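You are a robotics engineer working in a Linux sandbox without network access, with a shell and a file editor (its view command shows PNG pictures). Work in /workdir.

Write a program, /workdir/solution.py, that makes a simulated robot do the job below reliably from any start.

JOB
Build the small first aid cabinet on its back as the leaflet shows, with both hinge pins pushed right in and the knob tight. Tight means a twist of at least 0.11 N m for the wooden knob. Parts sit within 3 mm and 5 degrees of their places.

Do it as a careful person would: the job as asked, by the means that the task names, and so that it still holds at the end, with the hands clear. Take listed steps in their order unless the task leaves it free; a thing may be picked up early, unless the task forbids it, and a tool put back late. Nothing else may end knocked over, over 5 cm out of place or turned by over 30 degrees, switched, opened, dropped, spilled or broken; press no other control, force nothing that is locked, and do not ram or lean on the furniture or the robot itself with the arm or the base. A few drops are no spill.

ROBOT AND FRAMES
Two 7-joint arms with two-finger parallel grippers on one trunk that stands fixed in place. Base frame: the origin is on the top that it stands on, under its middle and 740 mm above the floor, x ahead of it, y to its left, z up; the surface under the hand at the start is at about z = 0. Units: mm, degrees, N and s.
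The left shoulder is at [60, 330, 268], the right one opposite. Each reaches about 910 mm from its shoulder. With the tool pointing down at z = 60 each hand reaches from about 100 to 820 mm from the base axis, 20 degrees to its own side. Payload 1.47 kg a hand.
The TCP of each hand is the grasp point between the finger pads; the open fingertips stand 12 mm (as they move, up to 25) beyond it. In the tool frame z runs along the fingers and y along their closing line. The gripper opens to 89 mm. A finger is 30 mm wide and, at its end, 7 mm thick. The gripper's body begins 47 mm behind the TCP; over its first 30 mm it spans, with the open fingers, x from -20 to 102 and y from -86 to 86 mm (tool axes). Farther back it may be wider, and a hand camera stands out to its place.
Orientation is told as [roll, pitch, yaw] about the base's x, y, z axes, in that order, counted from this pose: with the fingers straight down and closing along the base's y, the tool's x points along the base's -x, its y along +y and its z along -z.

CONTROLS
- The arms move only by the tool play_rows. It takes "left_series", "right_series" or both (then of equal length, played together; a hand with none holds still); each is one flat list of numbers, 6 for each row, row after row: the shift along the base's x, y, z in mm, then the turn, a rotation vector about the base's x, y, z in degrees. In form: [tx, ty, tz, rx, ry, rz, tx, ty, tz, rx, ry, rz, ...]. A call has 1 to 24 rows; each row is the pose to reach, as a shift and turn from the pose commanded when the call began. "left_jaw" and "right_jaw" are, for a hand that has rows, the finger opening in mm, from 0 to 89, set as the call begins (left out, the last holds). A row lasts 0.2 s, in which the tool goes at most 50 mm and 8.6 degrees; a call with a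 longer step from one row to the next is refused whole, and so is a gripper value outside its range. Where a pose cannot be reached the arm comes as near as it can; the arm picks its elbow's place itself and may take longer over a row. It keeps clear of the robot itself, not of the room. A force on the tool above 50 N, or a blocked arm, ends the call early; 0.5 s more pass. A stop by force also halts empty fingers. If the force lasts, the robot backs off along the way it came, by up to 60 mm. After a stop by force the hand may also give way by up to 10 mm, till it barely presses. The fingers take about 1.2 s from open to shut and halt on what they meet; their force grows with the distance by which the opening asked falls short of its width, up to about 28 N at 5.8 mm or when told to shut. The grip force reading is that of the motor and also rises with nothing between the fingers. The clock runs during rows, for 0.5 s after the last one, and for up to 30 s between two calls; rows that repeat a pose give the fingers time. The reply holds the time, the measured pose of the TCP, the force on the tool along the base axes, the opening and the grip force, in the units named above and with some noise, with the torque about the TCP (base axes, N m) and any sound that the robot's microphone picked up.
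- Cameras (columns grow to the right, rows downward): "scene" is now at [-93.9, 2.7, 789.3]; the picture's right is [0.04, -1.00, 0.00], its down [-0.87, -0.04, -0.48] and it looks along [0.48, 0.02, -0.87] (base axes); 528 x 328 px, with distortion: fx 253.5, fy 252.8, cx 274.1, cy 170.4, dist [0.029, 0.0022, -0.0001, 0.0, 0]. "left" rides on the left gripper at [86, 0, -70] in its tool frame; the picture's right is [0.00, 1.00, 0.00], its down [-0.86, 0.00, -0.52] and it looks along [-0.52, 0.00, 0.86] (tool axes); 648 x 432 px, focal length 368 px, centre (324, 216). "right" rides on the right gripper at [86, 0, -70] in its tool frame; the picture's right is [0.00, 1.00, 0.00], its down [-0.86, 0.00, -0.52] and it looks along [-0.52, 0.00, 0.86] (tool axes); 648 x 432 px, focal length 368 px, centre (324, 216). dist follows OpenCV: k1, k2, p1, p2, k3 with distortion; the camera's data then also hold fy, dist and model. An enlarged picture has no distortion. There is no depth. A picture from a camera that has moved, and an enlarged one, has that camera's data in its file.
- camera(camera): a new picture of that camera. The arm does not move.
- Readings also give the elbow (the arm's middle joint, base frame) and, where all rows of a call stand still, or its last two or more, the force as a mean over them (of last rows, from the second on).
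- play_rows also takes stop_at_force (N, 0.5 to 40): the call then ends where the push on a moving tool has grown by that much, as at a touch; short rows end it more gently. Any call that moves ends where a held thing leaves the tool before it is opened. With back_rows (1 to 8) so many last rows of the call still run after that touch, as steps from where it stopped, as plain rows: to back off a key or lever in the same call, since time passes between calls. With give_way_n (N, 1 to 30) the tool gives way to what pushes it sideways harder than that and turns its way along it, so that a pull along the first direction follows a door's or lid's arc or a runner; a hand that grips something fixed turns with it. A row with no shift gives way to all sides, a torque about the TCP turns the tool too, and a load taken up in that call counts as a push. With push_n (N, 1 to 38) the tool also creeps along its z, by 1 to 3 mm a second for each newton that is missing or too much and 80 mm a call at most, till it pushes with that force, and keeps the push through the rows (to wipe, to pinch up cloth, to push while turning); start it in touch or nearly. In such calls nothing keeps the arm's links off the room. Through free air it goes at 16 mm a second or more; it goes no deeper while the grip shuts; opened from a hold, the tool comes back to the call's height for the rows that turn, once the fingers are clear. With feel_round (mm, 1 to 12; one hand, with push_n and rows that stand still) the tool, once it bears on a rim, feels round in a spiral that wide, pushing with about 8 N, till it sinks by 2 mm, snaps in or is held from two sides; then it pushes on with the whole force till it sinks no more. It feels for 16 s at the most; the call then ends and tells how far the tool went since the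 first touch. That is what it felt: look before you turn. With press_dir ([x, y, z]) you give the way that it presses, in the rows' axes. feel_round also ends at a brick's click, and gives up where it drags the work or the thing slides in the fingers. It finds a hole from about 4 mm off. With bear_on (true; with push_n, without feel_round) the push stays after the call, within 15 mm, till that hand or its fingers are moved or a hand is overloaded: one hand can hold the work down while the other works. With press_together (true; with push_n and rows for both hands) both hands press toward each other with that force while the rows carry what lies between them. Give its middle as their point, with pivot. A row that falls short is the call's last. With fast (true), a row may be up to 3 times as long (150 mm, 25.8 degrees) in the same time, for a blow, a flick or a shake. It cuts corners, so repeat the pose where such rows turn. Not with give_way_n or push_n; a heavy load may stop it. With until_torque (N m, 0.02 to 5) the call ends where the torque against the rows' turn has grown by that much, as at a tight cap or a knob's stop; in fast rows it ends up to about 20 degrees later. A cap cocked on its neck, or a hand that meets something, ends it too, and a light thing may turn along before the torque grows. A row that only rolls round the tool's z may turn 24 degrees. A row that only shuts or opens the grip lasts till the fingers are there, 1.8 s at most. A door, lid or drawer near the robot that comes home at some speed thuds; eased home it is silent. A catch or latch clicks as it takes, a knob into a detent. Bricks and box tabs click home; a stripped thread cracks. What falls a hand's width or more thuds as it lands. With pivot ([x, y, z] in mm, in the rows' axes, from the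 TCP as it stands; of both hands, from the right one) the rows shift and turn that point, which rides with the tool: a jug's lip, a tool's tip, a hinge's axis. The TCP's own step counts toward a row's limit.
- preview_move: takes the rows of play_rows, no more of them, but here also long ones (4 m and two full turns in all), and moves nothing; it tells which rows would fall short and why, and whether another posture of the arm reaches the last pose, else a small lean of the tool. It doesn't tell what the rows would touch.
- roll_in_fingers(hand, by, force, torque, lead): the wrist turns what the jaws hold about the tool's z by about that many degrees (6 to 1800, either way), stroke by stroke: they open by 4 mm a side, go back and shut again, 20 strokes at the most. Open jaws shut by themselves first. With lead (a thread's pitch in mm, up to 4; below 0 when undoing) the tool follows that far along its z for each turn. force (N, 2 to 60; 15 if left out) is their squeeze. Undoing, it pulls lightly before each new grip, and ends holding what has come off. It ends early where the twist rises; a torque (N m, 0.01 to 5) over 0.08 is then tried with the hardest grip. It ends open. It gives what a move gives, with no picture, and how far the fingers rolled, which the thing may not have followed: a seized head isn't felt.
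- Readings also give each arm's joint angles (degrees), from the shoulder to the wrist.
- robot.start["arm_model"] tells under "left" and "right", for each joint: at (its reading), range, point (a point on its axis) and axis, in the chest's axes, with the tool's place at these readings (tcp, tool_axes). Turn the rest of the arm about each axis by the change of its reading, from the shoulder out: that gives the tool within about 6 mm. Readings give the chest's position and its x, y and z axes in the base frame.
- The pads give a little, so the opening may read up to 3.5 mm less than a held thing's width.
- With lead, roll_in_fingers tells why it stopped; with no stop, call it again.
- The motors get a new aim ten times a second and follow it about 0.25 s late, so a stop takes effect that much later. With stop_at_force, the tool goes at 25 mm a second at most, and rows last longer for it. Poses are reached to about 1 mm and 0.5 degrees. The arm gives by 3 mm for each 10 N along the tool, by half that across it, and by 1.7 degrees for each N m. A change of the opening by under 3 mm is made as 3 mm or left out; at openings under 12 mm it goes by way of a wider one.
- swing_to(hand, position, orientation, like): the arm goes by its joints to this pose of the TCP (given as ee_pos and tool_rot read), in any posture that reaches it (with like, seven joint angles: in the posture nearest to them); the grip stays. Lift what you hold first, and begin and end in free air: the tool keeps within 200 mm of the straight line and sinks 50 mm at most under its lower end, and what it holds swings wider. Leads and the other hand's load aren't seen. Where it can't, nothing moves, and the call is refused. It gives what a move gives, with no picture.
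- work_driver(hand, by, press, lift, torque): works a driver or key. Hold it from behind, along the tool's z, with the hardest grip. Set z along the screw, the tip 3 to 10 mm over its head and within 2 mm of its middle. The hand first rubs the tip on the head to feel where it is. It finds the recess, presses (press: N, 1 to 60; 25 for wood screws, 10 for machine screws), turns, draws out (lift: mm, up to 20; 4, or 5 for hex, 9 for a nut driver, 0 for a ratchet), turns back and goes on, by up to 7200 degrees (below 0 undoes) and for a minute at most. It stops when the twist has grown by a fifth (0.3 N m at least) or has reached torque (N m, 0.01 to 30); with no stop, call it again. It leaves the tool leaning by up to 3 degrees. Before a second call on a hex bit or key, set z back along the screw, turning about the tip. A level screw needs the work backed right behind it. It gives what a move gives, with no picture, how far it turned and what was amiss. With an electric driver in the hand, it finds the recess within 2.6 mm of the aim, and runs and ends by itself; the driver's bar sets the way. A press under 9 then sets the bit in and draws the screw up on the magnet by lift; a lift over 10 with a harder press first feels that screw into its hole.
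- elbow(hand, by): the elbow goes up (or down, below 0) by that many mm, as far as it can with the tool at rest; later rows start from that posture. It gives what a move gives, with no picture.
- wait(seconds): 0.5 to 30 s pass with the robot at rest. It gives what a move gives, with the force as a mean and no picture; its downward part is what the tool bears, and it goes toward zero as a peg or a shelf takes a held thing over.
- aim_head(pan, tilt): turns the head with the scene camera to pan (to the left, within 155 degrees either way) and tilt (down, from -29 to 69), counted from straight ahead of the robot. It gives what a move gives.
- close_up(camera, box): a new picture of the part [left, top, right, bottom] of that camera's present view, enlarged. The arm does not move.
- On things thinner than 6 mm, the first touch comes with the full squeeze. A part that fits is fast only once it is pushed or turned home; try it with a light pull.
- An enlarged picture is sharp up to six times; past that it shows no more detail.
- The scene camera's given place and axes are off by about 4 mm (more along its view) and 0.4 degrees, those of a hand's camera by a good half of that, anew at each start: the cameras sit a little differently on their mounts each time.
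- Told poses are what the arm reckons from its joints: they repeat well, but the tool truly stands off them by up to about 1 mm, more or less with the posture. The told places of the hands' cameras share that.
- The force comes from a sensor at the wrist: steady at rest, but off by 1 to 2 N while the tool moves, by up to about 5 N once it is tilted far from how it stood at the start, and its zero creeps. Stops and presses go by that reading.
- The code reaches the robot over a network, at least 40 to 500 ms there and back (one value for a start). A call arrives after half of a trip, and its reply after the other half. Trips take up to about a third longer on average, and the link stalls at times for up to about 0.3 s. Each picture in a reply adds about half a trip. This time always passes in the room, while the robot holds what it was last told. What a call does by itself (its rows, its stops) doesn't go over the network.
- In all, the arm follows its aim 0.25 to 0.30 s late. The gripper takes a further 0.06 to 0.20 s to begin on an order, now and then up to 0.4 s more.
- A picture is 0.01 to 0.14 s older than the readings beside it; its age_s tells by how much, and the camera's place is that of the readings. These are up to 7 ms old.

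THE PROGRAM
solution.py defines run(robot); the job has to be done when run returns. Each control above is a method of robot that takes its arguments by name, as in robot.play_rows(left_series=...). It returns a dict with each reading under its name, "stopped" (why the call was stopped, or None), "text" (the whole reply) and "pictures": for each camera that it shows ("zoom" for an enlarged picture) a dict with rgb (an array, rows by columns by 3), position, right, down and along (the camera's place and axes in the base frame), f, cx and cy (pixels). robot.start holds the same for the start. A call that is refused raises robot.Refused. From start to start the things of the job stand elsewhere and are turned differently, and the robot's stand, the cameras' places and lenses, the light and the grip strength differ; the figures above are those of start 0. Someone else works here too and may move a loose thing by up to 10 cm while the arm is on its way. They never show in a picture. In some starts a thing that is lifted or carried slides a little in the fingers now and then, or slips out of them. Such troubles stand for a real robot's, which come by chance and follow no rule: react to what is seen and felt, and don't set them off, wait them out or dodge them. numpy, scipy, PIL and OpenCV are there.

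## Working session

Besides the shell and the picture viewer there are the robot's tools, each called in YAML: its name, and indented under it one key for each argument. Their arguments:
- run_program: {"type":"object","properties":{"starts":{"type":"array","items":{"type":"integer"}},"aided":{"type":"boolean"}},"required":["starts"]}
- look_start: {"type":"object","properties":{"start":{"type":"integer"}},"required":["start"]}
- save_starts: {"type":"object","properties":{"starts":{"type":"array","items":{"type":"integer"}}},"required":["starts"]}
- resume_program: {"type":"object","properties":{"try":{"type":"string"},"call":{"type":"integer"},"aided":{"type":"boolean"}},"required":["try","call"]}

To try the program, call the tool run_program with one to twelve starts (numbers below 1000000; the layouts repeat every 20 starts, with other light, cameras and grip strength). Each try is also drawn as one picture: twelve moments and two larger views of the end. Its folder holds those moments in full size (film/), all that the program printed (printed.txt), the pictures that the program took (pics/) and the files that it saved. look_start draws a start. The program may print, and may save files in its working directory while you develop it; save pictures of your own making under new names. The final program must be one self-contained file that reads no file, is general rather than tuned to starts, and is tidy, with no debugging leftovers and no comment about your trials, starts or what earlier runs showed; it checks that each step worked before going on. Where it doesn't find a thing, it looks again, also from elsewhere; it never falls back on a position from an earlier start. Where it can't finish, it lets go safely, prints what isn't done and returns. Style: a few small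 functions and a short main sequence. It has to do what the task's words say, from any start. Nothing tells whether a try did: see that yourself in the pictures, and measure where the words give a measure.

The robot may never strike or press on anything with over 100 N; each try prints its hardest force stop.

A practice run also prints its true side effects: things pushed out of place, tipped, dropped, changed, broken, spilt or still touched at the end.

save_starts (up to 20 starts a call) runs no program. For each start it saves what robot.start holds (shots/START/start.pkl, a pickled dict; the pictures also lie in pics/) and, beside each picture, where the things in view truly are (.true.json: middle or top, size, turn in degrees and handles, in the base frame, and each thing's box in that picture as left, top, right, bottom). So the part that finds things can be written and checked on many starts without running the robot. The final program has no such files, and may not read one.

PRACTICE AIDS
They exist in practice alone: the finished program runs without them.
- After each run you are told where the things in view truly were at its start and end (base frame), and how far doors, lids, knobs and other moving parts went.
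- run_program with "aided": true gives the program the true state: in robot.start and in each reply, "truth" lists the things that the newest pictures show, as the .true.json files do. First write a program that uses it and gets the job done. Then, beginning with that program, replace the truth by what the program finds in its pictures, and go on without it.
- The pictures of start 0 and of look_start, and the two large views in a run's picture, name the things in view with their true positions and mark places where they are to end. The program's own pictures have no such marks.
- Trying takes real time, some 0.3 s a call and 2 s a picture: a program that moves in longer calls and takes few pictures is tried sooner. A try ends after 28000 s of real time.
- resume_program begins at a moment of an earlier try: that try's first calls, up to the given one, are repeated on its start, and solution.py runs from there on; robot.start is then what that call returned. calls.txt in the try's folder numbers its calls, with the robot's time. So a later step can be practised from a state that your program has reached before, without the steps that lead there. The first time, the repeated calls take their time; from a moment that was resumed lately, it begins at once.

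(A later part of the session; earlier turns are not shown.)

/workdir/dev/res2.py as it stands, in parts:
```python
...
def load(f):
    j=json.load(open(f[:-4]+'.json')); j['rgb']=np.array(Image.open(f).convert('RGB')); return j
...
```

View /workdir/runs/069_start173/film.png

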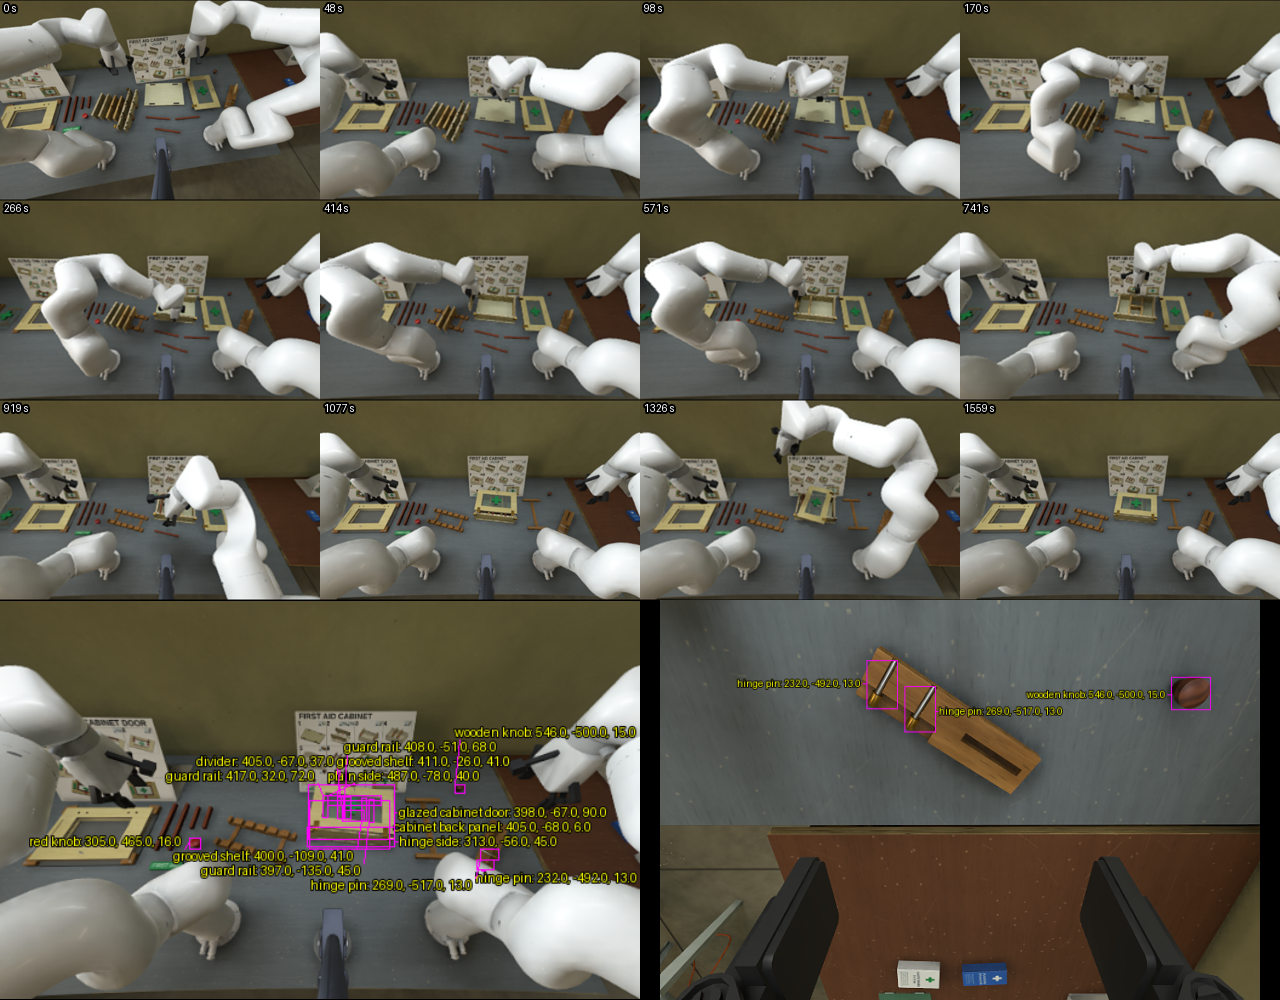

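```bash
cd /workdir/dev; python3 - <<'E'
import pickle,numpy as np
for r in ('068','069'):
    D=pickle.load(open(f'/workdir/runs/{r}_start173/dump.pkl','rb'))
    for i,p in enumerate(D['pics']):
        if r=='068' and i<80: continue
        t=[(x['name'][-4:],np.round(x['centre']).tolist(),x['tilt']) for x in (p['truth'] or []) if 'rail' in x['name'] or 'cabinet door' in x['name']]
        print(r,i,p['t'],p['part'],t)
E
```

```text
068 80 662.7 None [('rail', [130.0, -51.0, 6.0], 0), ('rail', [196.0, -195.0, 6.0], 0), ('rail', [223.0, 0.0, 6.0], 0), ('door', [374.0, -338.0, 30.0], 0)]
068 81 672.7 divider [('rail', [130.0, -51.0, 6.0], 0), ('rail', [196.0, -195.0, 6.0], 0), ('rail', [223.0, 0.0, 6.0], 0), ('door', [374.0, -338.0, 30.0], 0)]
068 82 680.4 divider [('rail', [130.0, -51.0, 6.0], 0), ('rail', [196.0, -195.0, 6.0], 0), ('rail', [223.0, 0.0, 6.0], 0), ('door', [374.0, -338.0, 30.0], 0)]
068 83 686.9 divider [('rail', [130.0, -51.0, 6.0], 0), ('rail', [196.0, -195.0, 6.0], 0), ('rail', [223.0, 0.0, 6.0], 0), ('door', [374.0, -338.0, 30.0], 0)]
068 84 691.2 divider [('rail', [130.0, -51.0, 6.0], 0), ('rail', [196.0, -195.0, 6.0], 0), ('rail', [223.0, 0.0, 6.0], 0), ('door', [374.0, -338.0, 30.0], 0)]
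068 85 695.3 divider [('rail', [130.0, -51.0, 6.0], 0), ('rail', [196.0, -195.0, 6.0], 0), ('rail', [223.0, 0.0, 6.0], 0), ('door', [374.0, -338.0, 30.0], 0)]
068 86 702.7 divider [('rail', [130.0, -51.0, 6.0], 0), ('rail', [196.0, -195.0, 6.0], 0), ('rail', [223.0, 0.0, 6.0], 0), ('door', [374.0, -338.0, 30.0], 0)]
068 87 705.8 divider [('rail', [130.0, -51.0, 6.0], 0), ('rail', [196.0, -195.0, 6.0], 0), ('rail', [223.0, 0.0, 6.0], 0), ('door', [374.0, -338.0, 30.0], 0)]
068 88 711.1 divider [('rail', [130.0, -51.0, 6.0], 0), ('rail', [196.0, -195.0, 6.0], 0), ('rail', [223.0, 0.0, 6.0], 0), ('door', [374.0, -338.0, 30.0], 0)]
068 89 716.6 divider [('rail', [130.0, -51.0, 6.0], 0), ('rail', [196.0, -195.0, 6.0], 0), ('rail', [223.0, 0.0, 6.0], 0), ('door', [374.0, -338.0, 30.0], 0)]
068 90 719.6 divider [('rail', [130.0, -51.0, 6.0], 0), ('rail', [196.0, -195.0, 6.0], 0), ('rail', [223.0, 0.0, 6.0], 0), ('door', [374.0, -338.0, 30.0], 0)]
068 91 738.0 None [('rail', [130.0, -51.0, 6.0], 0), ('rail', [196.0, -195.0, 6.0], 0), ('rail', [223.0, 0.0, 6.0], 0), ('door', [374.0, -338.0, 30.0], 0)]
068 92 755.8 None [('rail', [130.0, -51.0, 6.0], 0), ('rail', [196.0, -195.0, 6.0], 0), ('rail', [223.0, 0.0, 6.0], 0), ('door', [374.0, -338.0, 30.0], 0)]
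068 93 763.8 None [('rail', [130.0, -51.0, 6.0], 0), ('rail', [196.0, -195.0, 6.0], 0), ('rail', [223.0, 0.0, 6.0], 0), ('door', [374.0, -338.0, 30.0], 0)]
068 94 800.4 rail [('rail', [440.0, 28.0, 105.0], 0), ('rail', [196.0, -195.0, 6.0], 0), ('rail', [223.0, 0.0, 6.0], 0), ('door', [374.0, -338.0, 30.0], 0)]
068 95 819.2 None [('rail', [418.0, 32.0, 72.0], 0), ('rail', [196.0, -195.0, 6.0], 0), ('rail', [223.0, 0.0, 6.0], 0), ('door', [374.0, -338.0, 30.0], 0)]
068 96 835.6 None [('rail', [418.0, 32.0, 72.0], 0), ('rail', [196.0, -195.0, 6.0], 0), ('rail', [223.0, 0.0, 6.0], 0), ('door', [374.0, -338.0, 30.0], 0)]
068 97 842.4 None [('rail', [418.0, 32.0, 72.0], 0), ('rail', [196.0, -195.0, 6.0], 0), ('rail', [223.0, 0.0, 6.0], 0), ('door', [374.0, -338.0, 30.0], 0)]
068 98 854.2 None [('rail', [418.0, 32.0, 72.0], 0), ('rail', [196.0, -195.0, 6.0], 0), ('rail', [223.0, 0.0, 6.0], 0), ('door', [374.0, -338.0, 30.0], 0)]
068 99 888.9 rail [('rail', [418.0, 32.0, 72.0], 0), ('rail', [430.0, -54.0, 101.0], 1), ('rail', [223.0, 0.0, 6.0], 0), ('door', [374.0, -338.0, 30.0], 0)]
068 100 905.0 None [('rail', [418.0, 32.0, 72.0], 0), ('rail', [407.0, -51.0, 72.0], 0), ('rail', [223.0, 0.0, 6.0], 0), ('door', [374.0, -338.0, 30.0], 0)]
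068 101 922.3 None [('rail', [418.0, 32.0, 72.0], 0), ('rail', [407.0, -51.0, 72.0], 0), ('rail', [223.0, 0.0, 6.0], 0), ('door', [374.0, -338.0, 30.0], 0)]
068 102 940.3 None [('rail', [418.0, 32.0, 72.0], 0), ('rail', [407.0, -51.0, 72.0], 0), ('rail', [223.0, 0.0, 6.0], 0), ('door', [374.0, -338.0, 30.0], 0)]
068 103 971.7 rail [('rail', [418.0, 32.0, 72.0], 0), ('rail', [407.0, -51.0, 72.0], 0), ('rail', [416.0, -137.0, 105.0], 0), ('door', [374.0, -338.0, 30.0], 0)]
068 104 988.2 None [('rail', [418.0, 32.0, 72.0], 0), ('rail', [407.0, -51.0, 72.0], 0), ('rail', [395.0, -134.0, 72.0], 0), ('door', [374.0, -338.0, 30.0], 0)]
068 105 1004.2 None [('rail', [418.0, 32.0, 72.0], 0), ('rail', [407.0, -51.0, 72.0], 0), ('rail', [395.0, -134.0, 72.0], 0), ('door', [374.0, -338.0, 30.0], 0)]
068 106 1015.4 None [('rail', [418.0, 32.0, 72.0], 0), ('rail', [407.0, -51.0, 72.0], 0), ('rail', [395.0, -134.0, 72.0], 0), ('door', [374.0, -338.0, 30.0], 0)]
068 107 1078.3 None [('rail', [420.0, 31.0, 72.0], 0), ('rail', [409.0, -52.0, 72.0], 0), ('rail', [398.0, -135.0, 72.0], 0), ('door', [429.0, -71.0, 90.0], 0)]
068 108 1090.5 None [('rail', [420.0, 31.0, 72.0], 0), ('rail', [409.0, -52.0, 72.0], 0), ('rail', [398.0, -135.0, 72.0], 0), ('door', [429.0, -71.0, 90.0], 0)]
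068 109 1101.0 None [('rail', [420.0, 31.0, 72.0], 0), ('rail', [409.0, -52.0, 72.0], 0), ('rail', [398.0, -135.0, 72.0], 0), ('door', [429.0, -71.0, 90.0], 0)]
068 110 1108.7 None [('rail', [420.0, 31.0, 72.0], 0), ('rail', [409.0, -52.0, 72.0], 0), ('rail', [398.0, -135.0, 72.0], 0), ('door', [429.0, -71.0, 90.0], 0)]
068 111 1122.2 None [('rail', [420.0, 31.0, 72.0], 0), ('rail', [409.0, -52.0, 72.0], 0), ('rail', [398.0, -135.0, 72.0], 0), ('door', [429.0, -71.0, 90.0], 0)]
068 112 1132.2 None [('rail', [420.0, 31.0, 72.0], 0), ('rail', [409.0, -52.0, 72.0], 0), ('rail', [398.0, -135.0, 72.0], 0), ('door', [429.0, -71.0, 90.0], 0)]
068 113 1140.2 None [('rail', [420.0, 31.0, 72.0], 0), ('rail', [409.0, -52.0, 72.0], 0), ('rail', [398.0, -135.0, 72.0], 0), ('door', [429.0, -71.0, 90.0], 0)]
068 114 1147.9 None [('rail', [420.0, 31.0, 72.0], 0), ('rail', [409.0, -52.0, 72.0], 0), ('rail', [398.0, -135.0, 72.0], 0), ('door', [429.0, -71.0, 90.0], 0)]
068 115 1156.1 None [('rail', [420.0, 31.0, 72.0], 0), ('rail', [409.0, -52.0, 72.0], 0), ('rail', [398.0, -135.0, 72.0], 0), ('door', [429.0, -71.0, 90.0], 0)]
068 116 1164.6 None [('rail', [420.0, 31.0, 72.0], 0), ('rail', [409.0, -52.0, 72.0], 0), ('rail', [398.0, -135.0, 72.0], 0), ('door', [429.0, -71.0, 90.0], 0)]
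068 117 1174.3 None [('rail', [420.0, 31.0, 72.0], 0), ('rail', [409.0, -52.0, 72.0], 0), ('rail', [398.0, -135.0, 72.0], 0), ('door', [429.0, -71.0, 90.0], 0)]
068 118 1195.1 None [('rail', [420.0, 31.0, 72.0], 0), ('rail', [409.0, -52.0, 72.0], 0), ('rail', [398.0, -135.0, 72.0], 0), ('door', [429.0, -71.0, 90.0], 0)]
068 119 1206.7 None [('rail', [420.0, 31.0, 72.0], 0), ('rail', [409.0, -52.0, 72.0], 0), ('rail', [398.0, -135.0, 72.0], 0), ('door', [429.0, -71.0, 90.0], 0)]
068 120 1216.7 None [('rail', [420.0, 31.0, 72.0], 0), ('rail', [409.0, -52.0, 72.0], 0), ('rail', [398.0, -135.0, 72.0], 0), ('door', [429.0, -71.0, 90.0], 0)]
068 121 1224.3 None [('rail', [420.0, 31.0, 72.0], 0), ('rail', [409.0, -52.0, 72.0], 0), ('rail', [398.0, -135.0, 72.0], 0), ('door', [429.0, -71.0, 90.0], 0)]
068 122 1237.6 None [('rail', [420.0, 31.0, 72.0], 0), ('rail', [409.0, -52.0, 72.0], 0), ('rail', [398.0, -135.0, 72.0], 0), ('door', [429.0, -71.0, 90.0], 0)]
068 123 1249.0 None [('rail', [420.0, 31.0, 72.0], 0), ('rail', [409.0, -52.0, 72.0], 0), ('rail', [398.0, -135.0, 72.0], 0), ('door', [429.0, -71.0, 90.0], 0)]
068 124 1258.4 None [('rail', [420.0, 31.0, 72.0], 0), ('rail', [409.0, -52.0, 72.0], 0), ('rail', [398.0, -135.0, 72.0], 0), ('door', [429.0, -71.0, 90.0], 0)]
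068 125 1266.3 None [('rail', [420.0, 31.0, 72.0], 0), ('rail', [409.0, -52.0, 72.0], 0), ('rail', [398.0, -135.0, 72.0], 0), ('door', [429.0, -71.0, 90.0], 0)]
068 126 1274.8 None [('rail', [420.0, 31.0, 72.0], 0), ('rail', [409.0, -52.0, 72.0], 0), ('rail', [398.0, -135.0, 72.0], 0), ('door', [429.0, -71.0, 90.0], 0)]
068 127 1284.2 None [('rail', [420.0, 31.0, 72.0], 0), ('rail', [409.0, -52.0, 72.0], 0), ('rail', [398.0, -135.0, 72.0], 0), ('door', [429.0, -71.0, 90.0], 0)]
068 128 1294.6 None [('rail', [420.0, 31.0, 72.0], 0), ('rail', [409.0, -52.0, 72.0], 0), ('rail', [398.0, -135.0, 72.0], 0), ('door', [429.0, -71.0, 90.0], 0)]
068 129 1314.2 None [('rail', [420.0, 31.0, 72.0], 0), ('rail', [409.0, -52.0, 72.0], 0), ('rail', [398.0, -135.0, 72.0], 0), ('door', [429.0, -71.0, 90.0], 0)]
068 130 1326.2 None [('rail', [420.0, 31.0, 72.0], 0), ('rail', [409.0, -52.0, 72.0], 0), ('rail', [398.0, -135.0, 72.0], 0), ('door', [429.0, -71.0, 90.0], 0)]
068 131 1336.8 None [('rail', [420.0, 31.0, 72.0], 0), ('rail', [409.0, -52.0, 72.0], 0), ('rail', [398.0, -135.0, 72.0], 0), ('door', [429.0, -71.0, 90.0], 0)]
068 132 1344.5 None [('rail', [420.0, 31.0, 72.0], 0), ('rail', [409.0, -52.0, 72.0], 0), ('rail', [398.0, -135.0, 72.0], 0), ('door', [429.0, -71.0, 90.0], 0)]
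068 133 1356.8 None [('rail', [420.0, 31.0, 72.0], 0), ('rail', [409.0, -52.0, 72.0], 0), ('rail', [398.0, -135.0, 72.0], 0), ('door', [429.0, -71.0, 90.0], 0)]
068 134 1365.7 None [('rail', [420.0, 31.0, 72.0], 0), ('rail', [409.0, -52.0, 72.0], 0), ('rail', [398.0, -135.0, 72.0], 0), ('door', [429.0, -71.0, 90.0], 0)]
068 135 1373.9 None [('rail', [420.0, 31.0, 72.0], 0), ('rail', [409.0, -52.0, 72.0], 0), ('rail', [398.0, -135.0, 72.0], 0), ('door', [429.0, -71.0, 90.0], 0)]
068 136 1381.8 None [('rail', [420.0, 31.0, 72.0], 0), ('rail', [409.0, -52.0, 72.0], 0), ('rail', [398.0, -135.0, 72.0], 0), ('door', [429.0, -71.0, 90.0], 0)]
068 137 1390.2 None [('rail', [420.0, 31.0, 72.0], 0), ('rail', [409.0, -52.0, 72.0], 0), ('rail', [398.0, -135.0, 72.0], 0), ('door', [429.0, -71.0, 90.0], 0)]
068 138 1399.1 None [('rail', [420.0, 31.0, 72.0], 0), ('rail', [409.0, -52.0, 72.0], 0), ('rail', [398.0, -135.0, 72.0], 0), ('door', [429.0, -71.0, 90.0], 0)]
068 139 1409.0 None [('rail', [420.0, 31.0, 72.0], 0), ('rail', [409.0, -52.0, 72.0], 0), ('rail', [398.0, -135.0, 72.0], 0), ('door', [429.0, -71.0, 90.0], 0)]
068 140 1430.9 None [('rail', [420.0, 31.0, 72.0], 0), ('rail', [409.0, -52.0, 72.0], 0), ('rail', [398.0, -135.0, 72.0], 0), ('door', [429.0, -71.0, 90.0], 0)]
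068 141 1442.6 None [('rail', [420.0, 31.0, 72.0], 0), ('rail', [409.0, -52.0, 72.0], 0), ('rail', [398.0, -135.0, 72.0], 0), ('door', [429.0, -71.0, 90.0], 0)]
068 142 1452.9 None [('rail', [420.0, 31.0, 72.0], 0), ('rail', [409.0, -52.0, 72.0], 0), ('rail', [398.0, -135.0, 72.0], 0), ('door', [429.0, -71.0, 90.0], 0)]
068 143 1460.9 None [('rail', [420.0, 31.0, 72.0], 0), ('rail', [409.0, -52.0, 72.0], 0), ('rail', [398.0, -135.0, 72.0], 0), ('door', [429.0, -71.0, 90.0], 0)]
068 144 1475.2 None [('rail', [420.0, 31.0, 72.0], 0), ('rail', [409.0, -52.0, 72.0], 0), ('rail', [398.0, -135.0, 72.0], 0), ('door', [429.0, -71.0, 90.0], 0)]
068 145 1486.2 None [('rail', [420.0, 31.0, 72.0], 0), ('rail', [409.0, -52.0, 72.0], 0), ('rail', [398.0, -135.0, 72.0], 0), ('door', [429.0, -71.0, 90.0], 0)]
068 146 1495.0 None [('rail', [420.0, 31.0, 72.0], 0), ('rail', [409.0, -52.0, 72.0], 0), ('rail', [398.0, -135.0, 72.0], 0), ('door', [429.0, -71.0, 90.0], 0)]
068 147 1502.4 None [('rail', [420.0, 31.0, 72.0], 0), ('rail', [409.0, -52.0, 72.0], 0), ('rail', [398.0, -135.0, 72.0], 0), ('door', [429.0, -71.0, 90.0], 0)]
068 148 1510.3 None [('rail', [420.0, 31.0, 72.0], 0), ('rail', [409.0, -52.0, 72.0], 0), ('rail', [398.0, -135.0, 72.0], 0), ('door', [429.0, -71.0, 90.0], 0)]
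068 149 1519.0 None [('rail', [420.0, 31.0, 72.0], 0), ('rail', [409.0, -52.0, 72.0], 0), ('rail', [398.0, -135.0, 72.0], 0), ('door', [429.0, -71.0, 90.0], 0)]
068 150 1530.4 None [('rail', [420.0, 31.0, 72.0], 0), ('rail', [409.0, -52.0, 72.0], 0), ('rail', [398.0, -135.0, 72.0], 0), ('door', [429.0, -71.0, 90.0], 0)]
068 151 1549.8 None [('rail', [420.0, 31.0, 72.0], 0), ('rail', [409.0, -52.0, 72.0], 0), ('rail', [398.0, -135.0, 72.0], 0), ('door', [429.0, -71.0, 90.0], 0)]
068 152 1561.8 None [('rail', [420.0, 31.0, 72.0], 0), ('rail', [409.0, -52.0, 72.0], 0), ('rail', [398.0, -135.0, 72.0], 0), ('door', [429.0, -71.0, 90.0], 0)]
068 153 1572.2 None [('rail', [420.0, 31.0, 72.0], 0), ('rail', [409.0, -52.0, 72.0], 0), ('rail', [398.0, -135.0, 72.0], 0), ('door', [429.0, -71.0, 90.0], 0)]
068 154 1581.5 None [('rail', [420.0, 31.0, 72.0], 0), ('rail', [409.0, -52.0, 72.0], 0), ('rail', [398.0, -135.0, 72.0], 0), ('door', [429.0, -71.0, 90.0], 0)]
068 155 1594.9 None [('rail', [420.0, 31.0, 72.0], 0), ('rail', [409.0, -52.0, 72.0], 0), ('rail', [398.0, -135.0, 72.0], 0), ('door', [429.0, -71.0, 90.0], 0)]
068 156 1605.2 None [('rail', [420.0, 31.0, 72.0], 0), ('rail', [409.0, -52.0, 72.0], 0), ('rail', [398.0, -135.0, 72.0], 0), ('door', [429.0, -71.0, 90.0], 0)]
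068 157 1613.6 None [('rail', [420.0, 31.0, 72.0], 0), ('rail', [409.0, -52.0, 72.0], 0), ('rail', [398.0, -135.0, 72.0], 0), ('door', [429.0, -71.0, 90.0], 0)]
068 158 1621.7 None [('rail', [420.0, 31.0, 72.0], 0), ('rail', [409.0, -52.0, 72.0], 0), ('rail', [398.0, -135.0, 72.0], 0), ('door', [429.0, -71.0, 90.0], 0)]
068 159 1629.9 None [('rail', [420.0, 31.0, 72.0], 0), ('rail', [409.0, -52.0, 72.0], 0), ('rail', [398.0, -135.0, 72.0], 0), ('door', [429.0, -71.0, 90.0], 0)]
068 160 1638.5 None [('rail', [420.0, 31.0, 72.0], 0), ('rail', [409.0, -52.0, 72.0], 0), ('rail', [398.0, -135.0, 72.0], 0), ('door', [429.0, -71.0, 90.0], 0)]
068 161 1648.4 None [('rail', [420.0, 31.0, 72.0], 0), ('rail', [409.0, -52.0, 72.0], 0), ('rail', [398.0, -135.0, 72.0], 0), ('door', [429.0, -71.0, 90.0], 0)]
068 162 1668.8 None [('rail', [420.0, 31.0, 72.0], 0), ('rail', [409.0, -52.0, 72.0], 0), ('rail', [398.0, -135.0, 72.0], 0), ('door', [429.0, -71.0, 90.0], 0)]
068 163 1680.4 None [('rail', [420.0, 31.0, 72.0], 0), ('rail', [409.0, -52.0, 72.0], 0), ('rail', [398.0, -135.0, 72.0], 0), ('door', [429.0, -71.0, 90.0], 0)]
068 164 1690.5 None [('rail', [420.0, 31.0, 72.0], 0), ('rail', [409.0, -52.0, 72.0], 0), ('rail', [398.0, -135.0, 72.0], 0), ('door', [429.0, -71.0, 90.0], 0)]
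068 165 1699.4 None [('rail', [420.0, 31.0, 72.0], 0), ('rail', [409.0, -52.0, 72.0], 0), ('rail', [398.0, -135.0, 72.0], 0), ('door', [429.0, -71.0, 90.0], 0)]
068 166 1712.3 None [('rail', [420.0, 31.0, 72.0], 0), ('rail', [409.0, -52.0, 72.0], 0), ('rail', [398.0, -135.0, 72.0], 0), ('door', [429.0, -71.0, 90.0], 0)]
068 167 1722.2 None [('rail', [420.0, 31.0, 72.0], 0), ('rail', [409.0, -52.0, 72.0], 0), ('rail', [398.0, -135.0, 72.0], 0), ('door', [429.0, -71.0, 90.0], 0)]
068 168 1730.0 None [('rail', [420.0, 31.0, 72.0], 0), ('rail', [409.0, -52.0, 72.0], 0), ('rail', [398.0, -135.0, 72.0], 0), ('door', [429.0, -71.0, 90.0], 0)]
068 169 1737.8 None [('rail', [420.0, 31.0, 72.0], 0), ('rail', [409.0, -52.0, 72.0], 0), ('rail', [398.0, -135.0, 72.0], 0), ('door', [429.0, -71.0, 90.0], 0)]
068 170 1746.0 None [('rail', [420.0, 31.0, 72.0], 0), ('rail', [409.0, -52.0, 72.0], 0), ('rail', [398.0, -135.0, 72.0], 0), ('door', [429.0, -71.0, 90.0], 0)]
068 171 1754.4 None [('rail', [420.0, 31.0, 72.0], 0), ('rail', [409.0, -52.0, 72.0], 0), ('rail', [398.0, -135.0, 72.0], 0), ('door', [429.0, -71.0, 90.0], 0)]
068 172 1764.4 None [('rail', [420.0, 31.0, 72.0], 0), ('rail', [409.0, -52.0, 72.0], 0), ('rail', [398.0, -135.0, 72.0], 0), ('door', [429.0, -71.0, 90.0], 0)]
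068 173 1783.6 None [('rail', [420.0, 31.0, 72.0], 0), ('rail', [409.0, -52.0, 72.0], 0), ('rail', [398.0, -135.0, 72.0], 0), ('door', [429.0, -71.0, 90.0], 0)]
068 174 1795.0 None [('rail', [420.0, 31.0, 72.0], 0), ('rail', [409.0, -52.0, 72.0], 0), ('rail', [398.0, -135.0, 72.0], 0), ('door', [429.0, -71.0, 90.0], 0)]
068 175 1806.8 None [('rail', [420.0, 31.0, 72.0], 0), ('rail', [409.0, -52.0, 72.0], 0), ('rail', [398.0, -135.0, 72.0], 0), ('door', [429.0, -71.0, 90.0], 0)]
068 176 1815.9 None [('rail', [420.0, 31.0, 72.0], 0), ('rail', [409.0, -52.0, 72.0], 0), ('rail', [398.0, -135.0, 72.0], 0), ('door', [429.0, -71.0, 90.0], 0)]
068 177 1829.2 None [('rail', [420.0, 31.0, 72.0], 0), ('rail', [409.0, -52.0, 72.0], 0), ('rail', [398.0, -135.0, 72.0], 0), ('door', [429.0, -71.0, 90.0], 0)]
068 178 1840.5 None [('rail', [420.0, 31.0, 72.0], 0), ('rail', [409.0, -52.0, 72.0], 0), ('rail', [398.0, -135.0, 72.0], 0), ('door', [429.0, -71.0, 90.0], 0)]
068 179 1849.6 None [('rail', [420.0, 31.0, 72.0], 0), ('rail', [409.0, -52.0, 72.0], 0), ('rail', [398.0, -135.0, 72.0], 0), ('door', [429.0, -71.0, 90.0], 0)]
068 180 1857.7 None [('rail', [420.0, 31.0, 72.0], 0), ('rail', [409.0, -52.0, 72.0], 0), ('rail', [398.0, -135.0, 72.0], 0), ('door', [429.0, -71.0, 90.0], 0)]
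068 181 1867.8 None [('rail', [420.0, 31.0, 72.0], 0), ('rail', [409.0, -52.0, 72.0], 0), ('rail', [398.0, -135.0, 72.0], 0), ('door', [429.0, -71.0, 90.0], 0)]
068 182 1878.4 None [('rail', [420.0, 31.0, 72.0], 0), ('rail', [409.0, -52.0, 72.0], 0), ('rail', [398.0, -135.0, 72.0], 0), ('door', [429.0, -71.0, 90.0], 0)]
068 183 1888.8 None [('rail', [420.0, 31.0, 72.0], 0), ('rail', [409.0, -52.0, 72.0], 0), ('rail', [398.0, -135.0, 72.0], 0), ('door', [429.0, -71.0, 90.0], 0)]
068 184 1908.6 None [('rail', [420.0, 31.0, 72.0], 0), ('rail', [409.0, -52.0, 72.0], 0), ('rail', [398.0, -135.0, 72.0], 0), ('door', [429.0, -71.0, 90.0], 0)]
068 185 1919.1 None [('rail', [420.0, 31.0, 72.0], 0), ('rail', [409.0, -52.0, 72.0], 0), ('rail', [398.0, -135.0, 72.0], 0), ('door', [429.0, -71.0, 90.0], 0)]
068 186 1929.3 None [('rail', [420.0, 31.0, 72.0], 0), ('rail', [409.0, -52.0, 72.0], 0), ('rail', [398.0, -135.0, 72.0], 0), ('door', [429.0, -71.0, 90.0], 0)]
068 187 1936.8 None [('rail', [420.0, 31.0, 72.0], 0), ('rail', [409.0, -52.0, 72.0], 0), ('rail', [398.0, -135.0, 72.0], 0), ('door', [429.0, -71.0, 90.0], 0)]
068 188 1950.2 None [('rail', [420.0, 31.0, 72.0], 0), ('rail', [409.0, -52.0, 72.0], 0), ('rail', [398.0, -135.0, 72.0], 0), ('door', [429.0, -71.0, 90.0], 0)]
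068 189 1960.2 None [('rail', [420.0, 31.0, 72.0], 0), ('rail', [409.0, -52.0, 72.0], 0), ('rail', [398.0, -135.0, 72.0], 0), ('door', [429.0, -71.0, 90.0], 0)]
068 190 1968.4 None [('rail', [420.0, 31.0, 72.0], 0), ('rail', [409.0, -52.0, 72.0], 0), ('rail', [398.0, -135.0, 72.0], 0), ('door', [429.0, -71.0, 90.0], 0)]
068 191 1977.8 None [('rail', [420.0, 31.0, 72.0], 0), ('rail', [409.0, -52.0, 72.0], 0), ('rail', [398.0, -135.0, 72.0], 0), ('door', [429.0, -71.0, 90.0], 0)]
068 192 1986.0 None [('rail', [420.0, 31.0, 72.0], 0), ('rail', [409.0, -52.0, 72.0], 0), ('rail', [398.0, -135.0, 72.0], 0), ('door', [429.0, -71.0, 90.0], 0)]
068 193 1994.7 None [('rail', [420.0, 31.0, 72.0], 0), ('rail', [409.0, -52.0, 72.0], 0), ('rail', [398.0, -135.0, 72.0], 0), ('door', [429.0, -71.0, 90.0], 0)]
068 194 2004.6 None [('rail', [420.0, 31.0, 72.0], 0), ('rail', [409.0, -52.0, 72.0], 0), ('rail', [398.0, -135.0, 72.0], 0), ('door', [429.0, -71.0, 90.0], 0)]
068 195 2025.6 None [('rail', [420.0, 31.0, 72.0], 0), ('rail', [409.0, -52.0, 72.0], 0), ('rail', [398.0, -135.0, 72.0], 0), ('door', [429.0, -71.0, 90.0], 0)]
068 196 2037.3 None [('rail', [420.0, 31.0, 72.0], 0), ('rail', [409.0, -52.0, 72.0], 0), ('rail', [398.0, -135.0, 72.0], 0), ('door', [429.0, -71.0, 90.0], 0)]
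068 197 2048.8 None [('rail', [420.0, 31.0, 72.0], 0), ('rail', [409.0, -52.0, 72.0], 0), ('rail', [398.0, -135.0, 72.0], 0), ('door', [429.0, -71.0, 90.0], 0)]
068 198 2059.2 None [('rail', [420.0, 31.0, 72.0], 0), ('rail', [409.0, -52.0, 72.0], 0), ('rail', [398.0, -135.0, 72.0], 0), ('door', [429.0, -71.0, 90.0], 0)]
068 199 2071.4 None [('rail', [420.0, 31.0, 72.0], 0), ('rail', [409.0, -52.0, 72.0], 0), ('rail', [398.0, -135.0, 72.0], 0), ('door', [429.0, -71.0, 90.0], 0)]
068 200 2080.6 None [('rail', [420.0, 31.0, 72.0], 0), ('rail', [409.0, -52.0, 72.0], 0), ('rail', [398.0, -135.0, 72.0], 0), ('door', [429.0, -71.0, 90.0], 0)]
068 201 2088.8 None [('rail', [420.0, 31.0, 72.0], 0), ('rail', [409.0, -52.0, 72.0], 0), ('rail', [398.0, -135.0, 72.0], 0), ('door', [429.0, -71.0, 90.0], 0)]
068 202 2098.0 None [('rail', [420.0, 31.0, 72.0], 0), ('rail', [409.0, -52.0, 72.0], 0), ('rail', [398.0, -135.0, 72.0], 0), ('door', [429.0, -71.0, 90.0], 0)]
068 203 2108.9 None [('rail', [420.0, 31.0, 72.0], 0), ('rail', [409.0, -52.0, 72.0], 0), ('rail', [398.0, -135.0, 72.0], 0), ('door', [429.0, -71.0, 90.0], 0)]
068 204 2117.8 None [('rail', [420.0, 31.0, 72.0], 0), ('rail', [409.0, -52.0, 72.0], 0), ('rail', [398.0, -135.0, 72.0], 0), ('door', [429.0, -71.0, 90.0], 0)]
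068 205 2126.5 None [('rail', [420.0, 31.0, 72.0], 0), ('rail', [409.0, -52.0, 72.0], 0), ('rail', [398.0, -135.0, 72.0], 0), ('door', [429.0, -71.0, 90.0], 0)]
069 0 1085.2 None [('rail', [418.0, 31.0, 72.0], 0), ('rail', [407.0, -52.0, 72.0], 0), ('rail', [397.0, -135.0, 72.0], 0), ('door', [422.0, -69.0, 90.0], 0)]
069 1 1095.9 None [('rail', [418.0, 31.0, 72.0], 0), ('rail', [407.0, -52.0, 72.0], 0), ('rail', [397.0, -135.0, 72.0], 0), ('door', [422.0, -69.0, 90.0], 0)]
069 2 1107.2 None [('rail', [418.0, 31.0, 72.0], 0), ('rail', [407.0, -52.0, 72.0], 0), ('rail', [397.0, -135.0, 72.0], 0), ('door', [422.0, -69.0, 90.0], 0)]
069 3 1116.0 None [('rail', [418.0, 31.0, 72.0], 0), ('rail', [407.0, -52.0, 72.0], 0), ('rail', [397.0, -135.0, 72.0], 0), ('door', [422.0, -69.0, 90.0], 0)]
069 4 1128.1 None [('rail', [418.0, 31.0, 72.0], 0), ('rail', [407.0, -52.0, 72.0], 0), ('rail', [397.0, -135.0, 72.0], 0), ('door', [422.0, -69.0, 90.0], 0)]
069 5 1136.7 None [('rail', [418.0, 31.0, 72.0], 0), ('rail', [407.0, -52.0, 72.0], 0), ('rail', [397.0, -135.0, 72.0], 0), ('door', [422.0, -69.0, 90.0], 0)]
069 6 1144.3 None [('rail', [418.0, 31.0, 72.0], 0), ('rail', [407.0, -52.0, 72.0], 0), ('rail', [397.0, -135.0, 72.0], 0), ('door', [422.0, -69.0, 90.0], 0)]
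069 7 1152.8 None [('rail', [418.0, 31.0, 72.0], 0), ('rail', [407.0, -52.0, 72.0], 0), ('rail', [397.0, -135.0, 72.0], 0), ('door', [422.0, -69.0, 90.0], 0)]
069 8 1161.8 None [('rail', [418.0, 31.0, 72.0], 0), ('rail', [407.0, -52.0, 72.0], 0), ('rail', [397.0, -135.0, 72.0], 0), ('door', [422.0, -69.0, 90.0], 0)]
069 9 1170.1 None [('rail', [418.0, 31.0, 72.0], 0), ('rail', [407.0, -52.0, 72.0], 0), ('rail', [397.0, -135.0, 72.0], 0), ('door', [422.0, -69.0, 90.0], 0)]
069 10 1180.2 None [('rail', [418.0, 31.0, 72.0], 0), ('rail', [407.0, -52.0, 72.0], 0), ('rail', [397.0, -135.0, 72.0], 0), ('door', [422.0, -69.0, 90.0], 0)]
069 11 1190.4 None [('rail', [418.0, 31.0, 72.0], 0), ('rail', [407.0, -52.0, 72.0], 0), ('rail', [397.0, -135.0, 72.0], 0), ('door', [422.0, -69.0, 90.0], 0)]
069 12 1195.5 None [('rail', [418.0, 31.0, 72.0], 0), ('rail', [407.0, -52.0, 72.0], 0), ('rail', [397.0, -135.0, 72.0], 0), ('door', [422.0, -69.0, 90.0], 0)]
069 13 1214.2 None [('rail', [418.0, 31.0, 72.0], 0), ('rail', [407.0, -52.0, 72.0], 0), ('rail', [397.0, -135.0, 72.0], 0), ('door', [422.0, -69.0, 90.0], 0)]
069 14 1246.5 None [('rail', [415.0, 32.0, 72.0], 0), ('rail', [407.0, -51.0, 68.0], 2), ('rail', [399.0, -135.0, 45.0], 20), ('door', [412.0, -75.0, 90.0], 0)]
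069 15 1258.5 None [('rail', [415.0, 32.0, 72.0], 0), ('rail', [407.0, -51.0, 68.0], 2), ('rail', [399.0, -135.0, 45.0], 20), ('door', [412.0, -75.0, 90.0], 0)]
069 16 1268.9 None [('rail', [415.0, 32.0, 72.0], 0), ('rail', [407.0, -51.0, 68.0], 2), ('rail', [399.0, -135.0, 45.0], 20), ('door', [412.0, -75.0, 90.0], 0)]
069 17 1277.8 None [('rail', [415.0, 32.0, 72.0], 0), ('rail', [407.0, -51.0, 68.0], 2), ('rail', [399.0, -135.0, 45.0], 20), ('door', [412.0, -75.0, 90.0], 0)]
069 18 1290.2 None [('rail', [415.0, 32.0, 72.0], 0), ('rail', [407.0, -51.0, 68.0], 2), ('rail', [399.0, -135.0, 45.0], 20), ('door', [412.0, -75.0, 90.0], 0)]
069 19 1299.5 None [('rail', [415.0, 32.0, 72.0], 0), ('rail', [407.0, -51.0, 68.0], 2), ('rail', [399.0, -135.0, 45.0], 20), ('door', [412.0, -75.0, 90.0], 0)]
069 20 1307.6 None [('rail', [415.0, 32.0, 72.0], 0), ('rail', [407.0, -51.0, 68.0], 2), ('rail', [399.0, -135.0, 45.0], 20), ('door', [412.0, -75.0, 90.0], 0)]
069 21 1316.7 None [('rail', [415.0, 32.0, 72.0], 0), ('rail', [407.0, -51.0, 68.0], 2), ('rail', [399.0, -135.0, 45.0], 20), ('door', [412.0, -75.0, 90.0], 0)]
069 22 1327.7 None [('rail', [415.0, 32.0, 72.0], 0), ('rail', [407.0, -51.0, 68.0], 2), ('rail', [399.0, -135.0, 45.0], 20), ('door', [412.0, -75.0, 90.0], 0)]
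069 23 1336.7 None [('rail', [415.0, 32.0, 72.0], 0), ('rail', [407.0, -51.0, 68.0], 2), ('rail', [399.0, -135.0, 45.0], 20), ('door', [412.0, -75.0, 90.0], 0)]
069 24 1345.5 None [('rail', [415.0, 32.0, 72.0], 0), ('rail', [407.0, -51.0, 68.0], 2), ('rail', [399.0, -135.0, 45.0], 20), ('door', [412.0, -75.0, 90.0], 0)]
069 25 1355.4 None [('rail', [415.0, 32.0, 72.0], 0), ('rail', [407.0, -51.0, 68.0], 2), ('rail', [399.0, -135.0, 45.0], 20), ('door', [412.0, -75.0, 90.0], 0)]
069 26 1364.8 None [('rail', [415.0, 32.0, 72.0], 0), ('rail', [407.0, -51.0, 68.0], 2), ('rail', [399.0, -135.0, 45.0], 20), ('door', [412.0, -75.0, 90.0], 0)]
069 27 1372.7 None [('rail', [415.0, 32.0, 72.0], 0), ('rail', [407.0, -51.0, 68.0], 2), ('rail', [399.0, -135.0, 45.0], 20), ('door', [412.0, -75.0, 90.0], 0)]
069 28 1385.3 None [('rail', [415.0, 32.0, 72.0], 0), ('rail', [407.0, -51.0, 68.0], 2), ('rail', [399.0, -135.0, 45.0], 20), ('door', [412.0, -75.0, 90.0], 0)]
069 29 1392.8 None [('rail', [415.0, 32.0, 72.0], 0), ('rail', [407.0, -51.0, 68.0], 2), ('rail', [399.0, -135.0, 45.0], 20), ('door', [412.0, -75.0, 90.0], 0)]
069 30 1399.3 None [('rail', [415.0, 32.0, 72.0], 0), ('rail', [407.0, -51.0, 68.0], 2), ('rail', [399.0, -135.0, 45.0], 20), ('door', [412.0, -75.0, 90.0], 0)]
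069 31 1407.3 None [('rail', [415.0, 32.0, 72.0], 0), ('rail', [407.0, -51.0, 68.0], 2), ('rail', [399.0, -135.0, 45.0], 20), ('door', [412.0, -75.0, 90.0], 0)]
069 32 1416.8 None [('rail', [415.0, 32.0, 72.0], 0), ('rail', [407.0, -51.0, 68.0], 2), ('rail', [399.0, -135.0, 45.0], 20), ('door', [412.0, -75.0, 90.0], 0)]
069 33 1425.0 None [('rail', [415.0, 32.0, 72.0], 0), ('rail', [407.0, -51.0, 68.0], 2), ('rail', [399.0, -135.0, 45.0], 20), ('door', [412.0, -75.0, 90.0], 0)]
069 34 1434.0 None [('rail', [415.0, 32.0, 72.0], 0), ('rail', [407.0, -51.0, 68.0], 2), ('rail', [399.0, -135.0, 45.0], 20), ('door', [412.0, -75.0, 90.0], 0)]
069 35 1443.6 None [('rail', [415.0, 32.0, 72.0], 0), ('rail', [407.0, -51.0, 68.0], 2), ('rail', [399.0, -135.0, 45.0], 20), ('door', [412.0, -75.0, 90.0], 0)]
069 36 1453.6 None [('rail', [415.0, 32.0, 72.0], 0), ('rail', [407.0, -51.0, 68.0], 2), ('rail', [399.0, -135.0, 45.0], 20), ('door', [412.0, -75.0, 90.0], 0)]
069 37 1458.7 None [('rail', [415.0, 32.0, 72.0], 0), ('rail', [407.0, -51.0, 68.0], 2), ('rail', [399.0, -135.0, 45.0], 20), ('door', [412.0, -75.0, 90.0], 0)]
069 38 1474.3 None [('rail', [415.0, 32.0, 72.0], 0), ('rail', [407.0, -51.0, 68.0], 2), ('rail', [399.0, -135.0, 45.0], 20), ('door', [412.0, -75.0, 90.0], 0)]
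069 39 1494.6 None [('rail', [415.0, 32.0, 72.0], 0), ('rail', [407.0, -51.0, 68.0], 2), ('rail', [399.0, -135.0, 45.0], 20), ('door', [412.0, -75.0, 90.0], 0)]
069 40 1538.0 None [('rail', [417.0, 32.0, 72.0], 0), ('rail', [408.0, -51.0, 68.0], 3), ('rail', [397.0, -135.0, 45.0], 20), ('door', [398.0, -67.0, 90.0], 0)]
069 41 1555.2 None [('rail', [417.0, 32.0, 72.0], 0), ('rail', [408.0, -51.0, 68.0], 3), ('rail', [397.0, -135.0, 45.0], 20), ('door', [398.0, -67.0, 90.0], 0)]
```

```bash
cd /workdir/dev; ./lg 69 173 1190 1240 | grep -v cand | cut -c1-260; echo; ./lg 68 173 1015 1070 | grep -v cand | cut -c1-260
```

```text
 1190.4 r n=3 goal [404.6 31.59 357.19 0. 6. -90.] err [-0.16 0.5 -0.41 -0.21 0.1 0.1] F [0.6 0.3 0.2] M [-0.05 0.09 0.04] w 88.8 q7 -46.4 
 1190.4 PIC 11 right [405.1 31.8 356.8 -0.2 6.1 -89.9]
 1194.2 r n=13 goal [504.67 -67.12 357.19 0. 6. -180.] err [0.1 -0.02 0.62 0.01 -0. -0.1] F [1. 0.6 0.5] M [-0.09 0.15 0.] w 88.8 q7 33.1 
 1195.5 r n=3 goal [504.67 -67.12 357.19 0. 6. -180.] err [0.63 0.08 0.38 0.09 0.1 0.1] F [0.6 0.4 0.2] M [-0.08 0.1 0.02] w 88.8 q7 33.0 
 1195.5 PIC 12 right [504. -67.2 357.5 0.1 6.1 -179.9]
 1195.5 pinp DOOR 12 0.94 [428.7 -70. 90. 0. 0. -96.9]
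 1195.5 pinp DOOR 12 0.94 [428.7 -70. 90. 0. 0. -96.9]
 1195.5 pinp DOOR 12 0.85 [428.7 -70. 90. 0. 0. 83.1]
 1195.5 pinp DOOR 12 0.85 [428.7 -70. 90. 0. 0. 83.1]
 1195.5 HUNTED door [428.7 -70. 90. 0. 0. -96.9] truth [([422.0, -69.0, 90.0], -97.0, 0)]
 1195.5 >> take right door
 1209.3 r n=1 {'right_jaw': 76.0} goal [504. -67.2 357.5 0.1 6.1 -179.9] err [0.01 -0. -0.1 -0. 0. 0.] F [0.5 0.5 0.3] M [-0.08 0.09 0.02] w 76.0 q7 33.0 
 1212.9 r n=14 goal [426.26 -89.84 190. 0. 0. 83.09] err [-0.14 -0.16 -0.1 -0.1 -0.1 -0.09] F [0.4 0.1 0.3] M [-0.02 0.07 0.03] w 76.0 q7 129.5 
 1214.2 r n=3 goal [426.26 -89.84 174. 0. 0. 83.09] err [0.2 -0.52 -0.4 -0.1 -0.1 0.11] F [0.3 0.5 0.5] M [-0.09 0.06 0.04] w 76.0 q7 129.6 
 1214.2 PIC 13 right [426.8 -89.7 173.6 -0.1 -0.1 83.2]
 1214.2 FIT straddle DOOR pic 13 moved [-0.2 0.16 -0.68 0.08 0. -0.] like 0.78 -> [428.85 -69.8 89.32 0.08 0. -96.91]
 1215.8 r n=3 goal [428.75 -69.8 163.32 -0.08 -0. 83.09] err [-0.19 0.73 0.48 -0.02 -0.1 0.11] F [0.6 0.4 0.2] M [-0.07 0.1 0.03] w 76.0 q7 132.2 
 1219.0 r n=12 touch=6 goal [428.08 -69.9 108.8 -0.1 -0.1 83.2] err [0.04 -0.32 -0.8 -0. -0. -0.] F [0.1 0.5 0.2] M [-0.09 0.03 0.04] w 76.0 q7 133.6 
 1220.5 r n=1 {'right_jaw': 0.0} goal [428.82 -69.8 108.32 -0.08 -0. 83.09] err [-0.05 0.42 -0.02 -0.02 -0.1 -0.19] F [0.1 -0.2 0.7] M [-0.19 -0.05 -0.07] w 66.0 q7 133.9 
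 1222.4 r n=6 touch=15 goal [428.43 -69.8 133.92 -0. -0.1 82.9] err [0.33 -1.03 0.37 0.4 0.1 -0.] F [0.3 0.3 -2.7] M [-0.06 0.05 0.04] w 66.0 q7 132.8 
 1226.4 r n=16 touch=4 goal [423.17 -70.16 133.92 0. -0.1 172.47] err [0.48 0.71 0.17 -0. -0. -0.17] F [0.3 0.1 -2.5] M [-0.03 0.05 0.03] w 66.0 q7 44.0 
 1230.4 r n=1 {'right_jaw': 76.0} goal [422.8 -70.4 134. -0.2 0. 142.6] err [0.24 0.18 0. -0. 0. -0.1] F [0.6 0.2 0.2] M [-0.04 0.1 0.03] w 76.3 q7 73.8 
 1230.4 TROUBLE the door slipped out of the fingers
 1230.4 r n=16 touch=4 goal [423.11 -70.21 133.92 0. -0.1 82.47] err [-0.27 0.58 0.08 -0.13 -0.02 60.03] F [0.6 0.2 0.2] M [-0.04 0.1 0.03] w 76.3 q7 73.8 
 1231.5 r n=2 goal [422.5 -70.4 190. -0.2 0. 142.5] err [-0.06 0.08 -0.3 -0. -0. 0.] F [0.3 0.2 0.3] M [-0.05 0.05 0.04] w 76.3 q7 72.5 
 1236.1 r n=19 goal [310. -500. 300. 0. 0. -90.] err [0.4 0.1 0. 0.1 0. 0.3] F [0.6 0.5 0.2] M [-0.1 0.1 0.03] w 76.3 q7 -94.4 
 1239.0 r n=3 goal [310. -500. 300. 0. 0. -90.] err [0.2 0.3 0.4 -0. 0.3 0.1] F [0.4 0.5 0.3] M [-0.08 0.07 0.04] w 76.3 q7 -117.2 

 1015.4 r n=4 goal [393.85 -344.86 113.6 0. 0. 178.38] err [0.16 -0.25 0.5 0.2 -0. -0.08] F [-0.1 0.7 0.3] M [-0.1 -0.02 0.03] w 76.0 q7 -7.0 
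 1015.4 PIC 106 right [393.7 -344.6 114.1 0.2 0. 178.3]
 1015.4 FIT straddle DOOR pic 106 moved [-0.4 0.06 -0.34 0.04 0.04 -0.07] like 0.82 -> [374.25 -344.37 29.26 0.04 0.04 178.32]
 1017.0 r n=3 goal [374.21 -344.31 103.26 0.04 0.04 178.32] err [-0.2 0.19 0.43 0.15 -0.04 0.08] F [0.1 0.4 0.3] M [-0.07 0.03 0.04] w 76.0 q7 -8.0 
 1020.3 r n=13 touch=6 goal [374.43 -344.54 48.7 0.2 0. 178.4] err [-0.27 0.25 -0.2 0. 0. 0.] F [0.1 0.4 0.1] M [-0.06 0.02 0.04] w 76.0 q7 -5.0 
 1022.0 r n=1 {'right_jaw': 0.0} goal [374.24 -344.35 48.26 0.04 0.04 178.32] err [0.34 0.06 0.44 -0.15 -0.04 0.08] F [0.3 0.5 0.1] M [-0.04 -0.12 0.08] w 66.0 q7 -5.6 
 1027.4 r n=16 touch=15 goal [373.91 -344.37 134.38 0. -0.04 178.4] err [0.13 -0.56 -0.38 -0.1 0.04 -0.1] F [0. 0.4 -2.6] M [-0.07 0. 0.04] w 66.0 q7 -8.4 
 1033.7 r n=23 touch=4 goal [396.73 -215.69 134.18 -0.05 -0.02 175.57] err [0. 0.31 -0.18 0.15 -0.08 0.23] F [-0.2 0.2 -3.1] M [-0.04 -0.02 0.05] w 66.0 q7 13.9 
 1039.9 r n=23 touch=4 goal [419.65 -87.62 134.34 0.01 -0.04 172.87] err [0.28 -0.19 -0.04 -0.31 0.24 0.33] F [-0.1 0.5 -2.8] M [-0.08 -0.01 0.04] w 66.0 q7 41.1 
 1041.5 r n=4 touch=4 goal [422.78 -70.11 134.38 0. -0.04 172.47] err [-0.1 -0.13 0.52 0.3 -0.16 -0.47] F [-0.2 0.2 -2.6] M [-0.03 -0.03 0.04] w 66.0 q7 46.5 
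 1046.7 r n=17 touch=4 goal [423.07 -70.49 134.38 0. -0.04 -97.53] err [-0.13 0.31 0.12 -0.1 0.04 -0.07] F [0.1 0.6 -2.8] M [-0.09 0.03 0.04] w 66.0 q7 -43.9 
 1046.7 offset door [-0.15 0.28 26.12 -0.1 0.04 -0.07] touch_down
 1049.1 r n=3 goal [423.07 -70.49 134.5 0. -0.04 -97.53] err [-0.13 0.31 -0. -0.1 0.04 -0.07] F [-0.1 0.6 -2.5] M [-0.09 0. 0.04] w 66.0 q7 -43.9 
 1049.1 offset door [-0.15 0.28 26.12 -0.1 0.04 -0.07] touch_down
 1052.8 r n=19 touch=5 goal [423.4 -70.4 102.38 -0.1 0. -97.6] err [0.48 -0.56 8.92 0. 0.1 0.] F [-0.3 0.4 -2.4] M [-0.04 -0.04 0.05] w 66.0 q7 -39.7 STOP15 by as much as was asked; the commanded pose now lies 
 1052.8 offset door [0.3 -0.27 2.92 -0.1 0.14 -0.07] touch_down
 1054.3 r n=4 touch=15 goal [422.8 -70.8 126.3 -0.1 0.1 -97.6] err [-0.39 0.65 0.2 0.1 -0.1 -0.] F [-0.1 0.6 -2.8] M [-0.1 -0.01 0.03] w 66.0 q7 -41.9 
 1056.7 r n=8 goal [389.51 -64.19 159.45 14.02 2.87 -96.81] err [0.4 0.13 -0.06 -0.03 -0.02 0.22] F [0.5 1. -2.6] M [-0.16 0.11 0.] w 66.0 q7 -47.2 
 1059.0 r n=8 touch=3 goal [393.2 -65.08 144.85 14. 2.8 -96.6] err [0.22 -0.76 0.15 -0. -0. 0.] F [0.6 0.7 -2.8] M [-0.11 0.11 0.] w 66.0 q7 -45.0 
 1060.8 r n=9 touch=2 goal [391.22 -74.12 144.8 14. 2.8 -96.6] err [-5.53 0.63 -0.54 0.01 0.05 -0.22] F [0.6 2.4 -2.6] M [-0.07 0.1 -0.13] w 66.0 q7 -45.7 STOP6 by as much as was asked; the commanded pose now l
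 1060.8 TROUBLE the door slipped out of the fingers
 1065.1 r n=18 touch=8 goal [405.22 -68.19 112.3 0. -0.04 -97.53] err [-0.65 -1.82 10. 2.6 0.04 0.33] F [-2.9 1.4 5.8] M [-0.15 0.19 0.03] w 44.9 q7 -41.5 stopped in row 18 (right hand): the held thing left the
 1067.3 r n=2 goal [403.5 -67.3 190. 2.6 0. -97.2] err [1.53 -0.4 -6.49 0.2 0.1 -0.1] F [0.1 0.1 0.] M [-0.04 0.02 0.04] w 0.0 q7 -51.2 stopped in row 2 (right hand): the held thing left the tool; the commanded
 1067.3 TROUBLE the right hand does not get through
```

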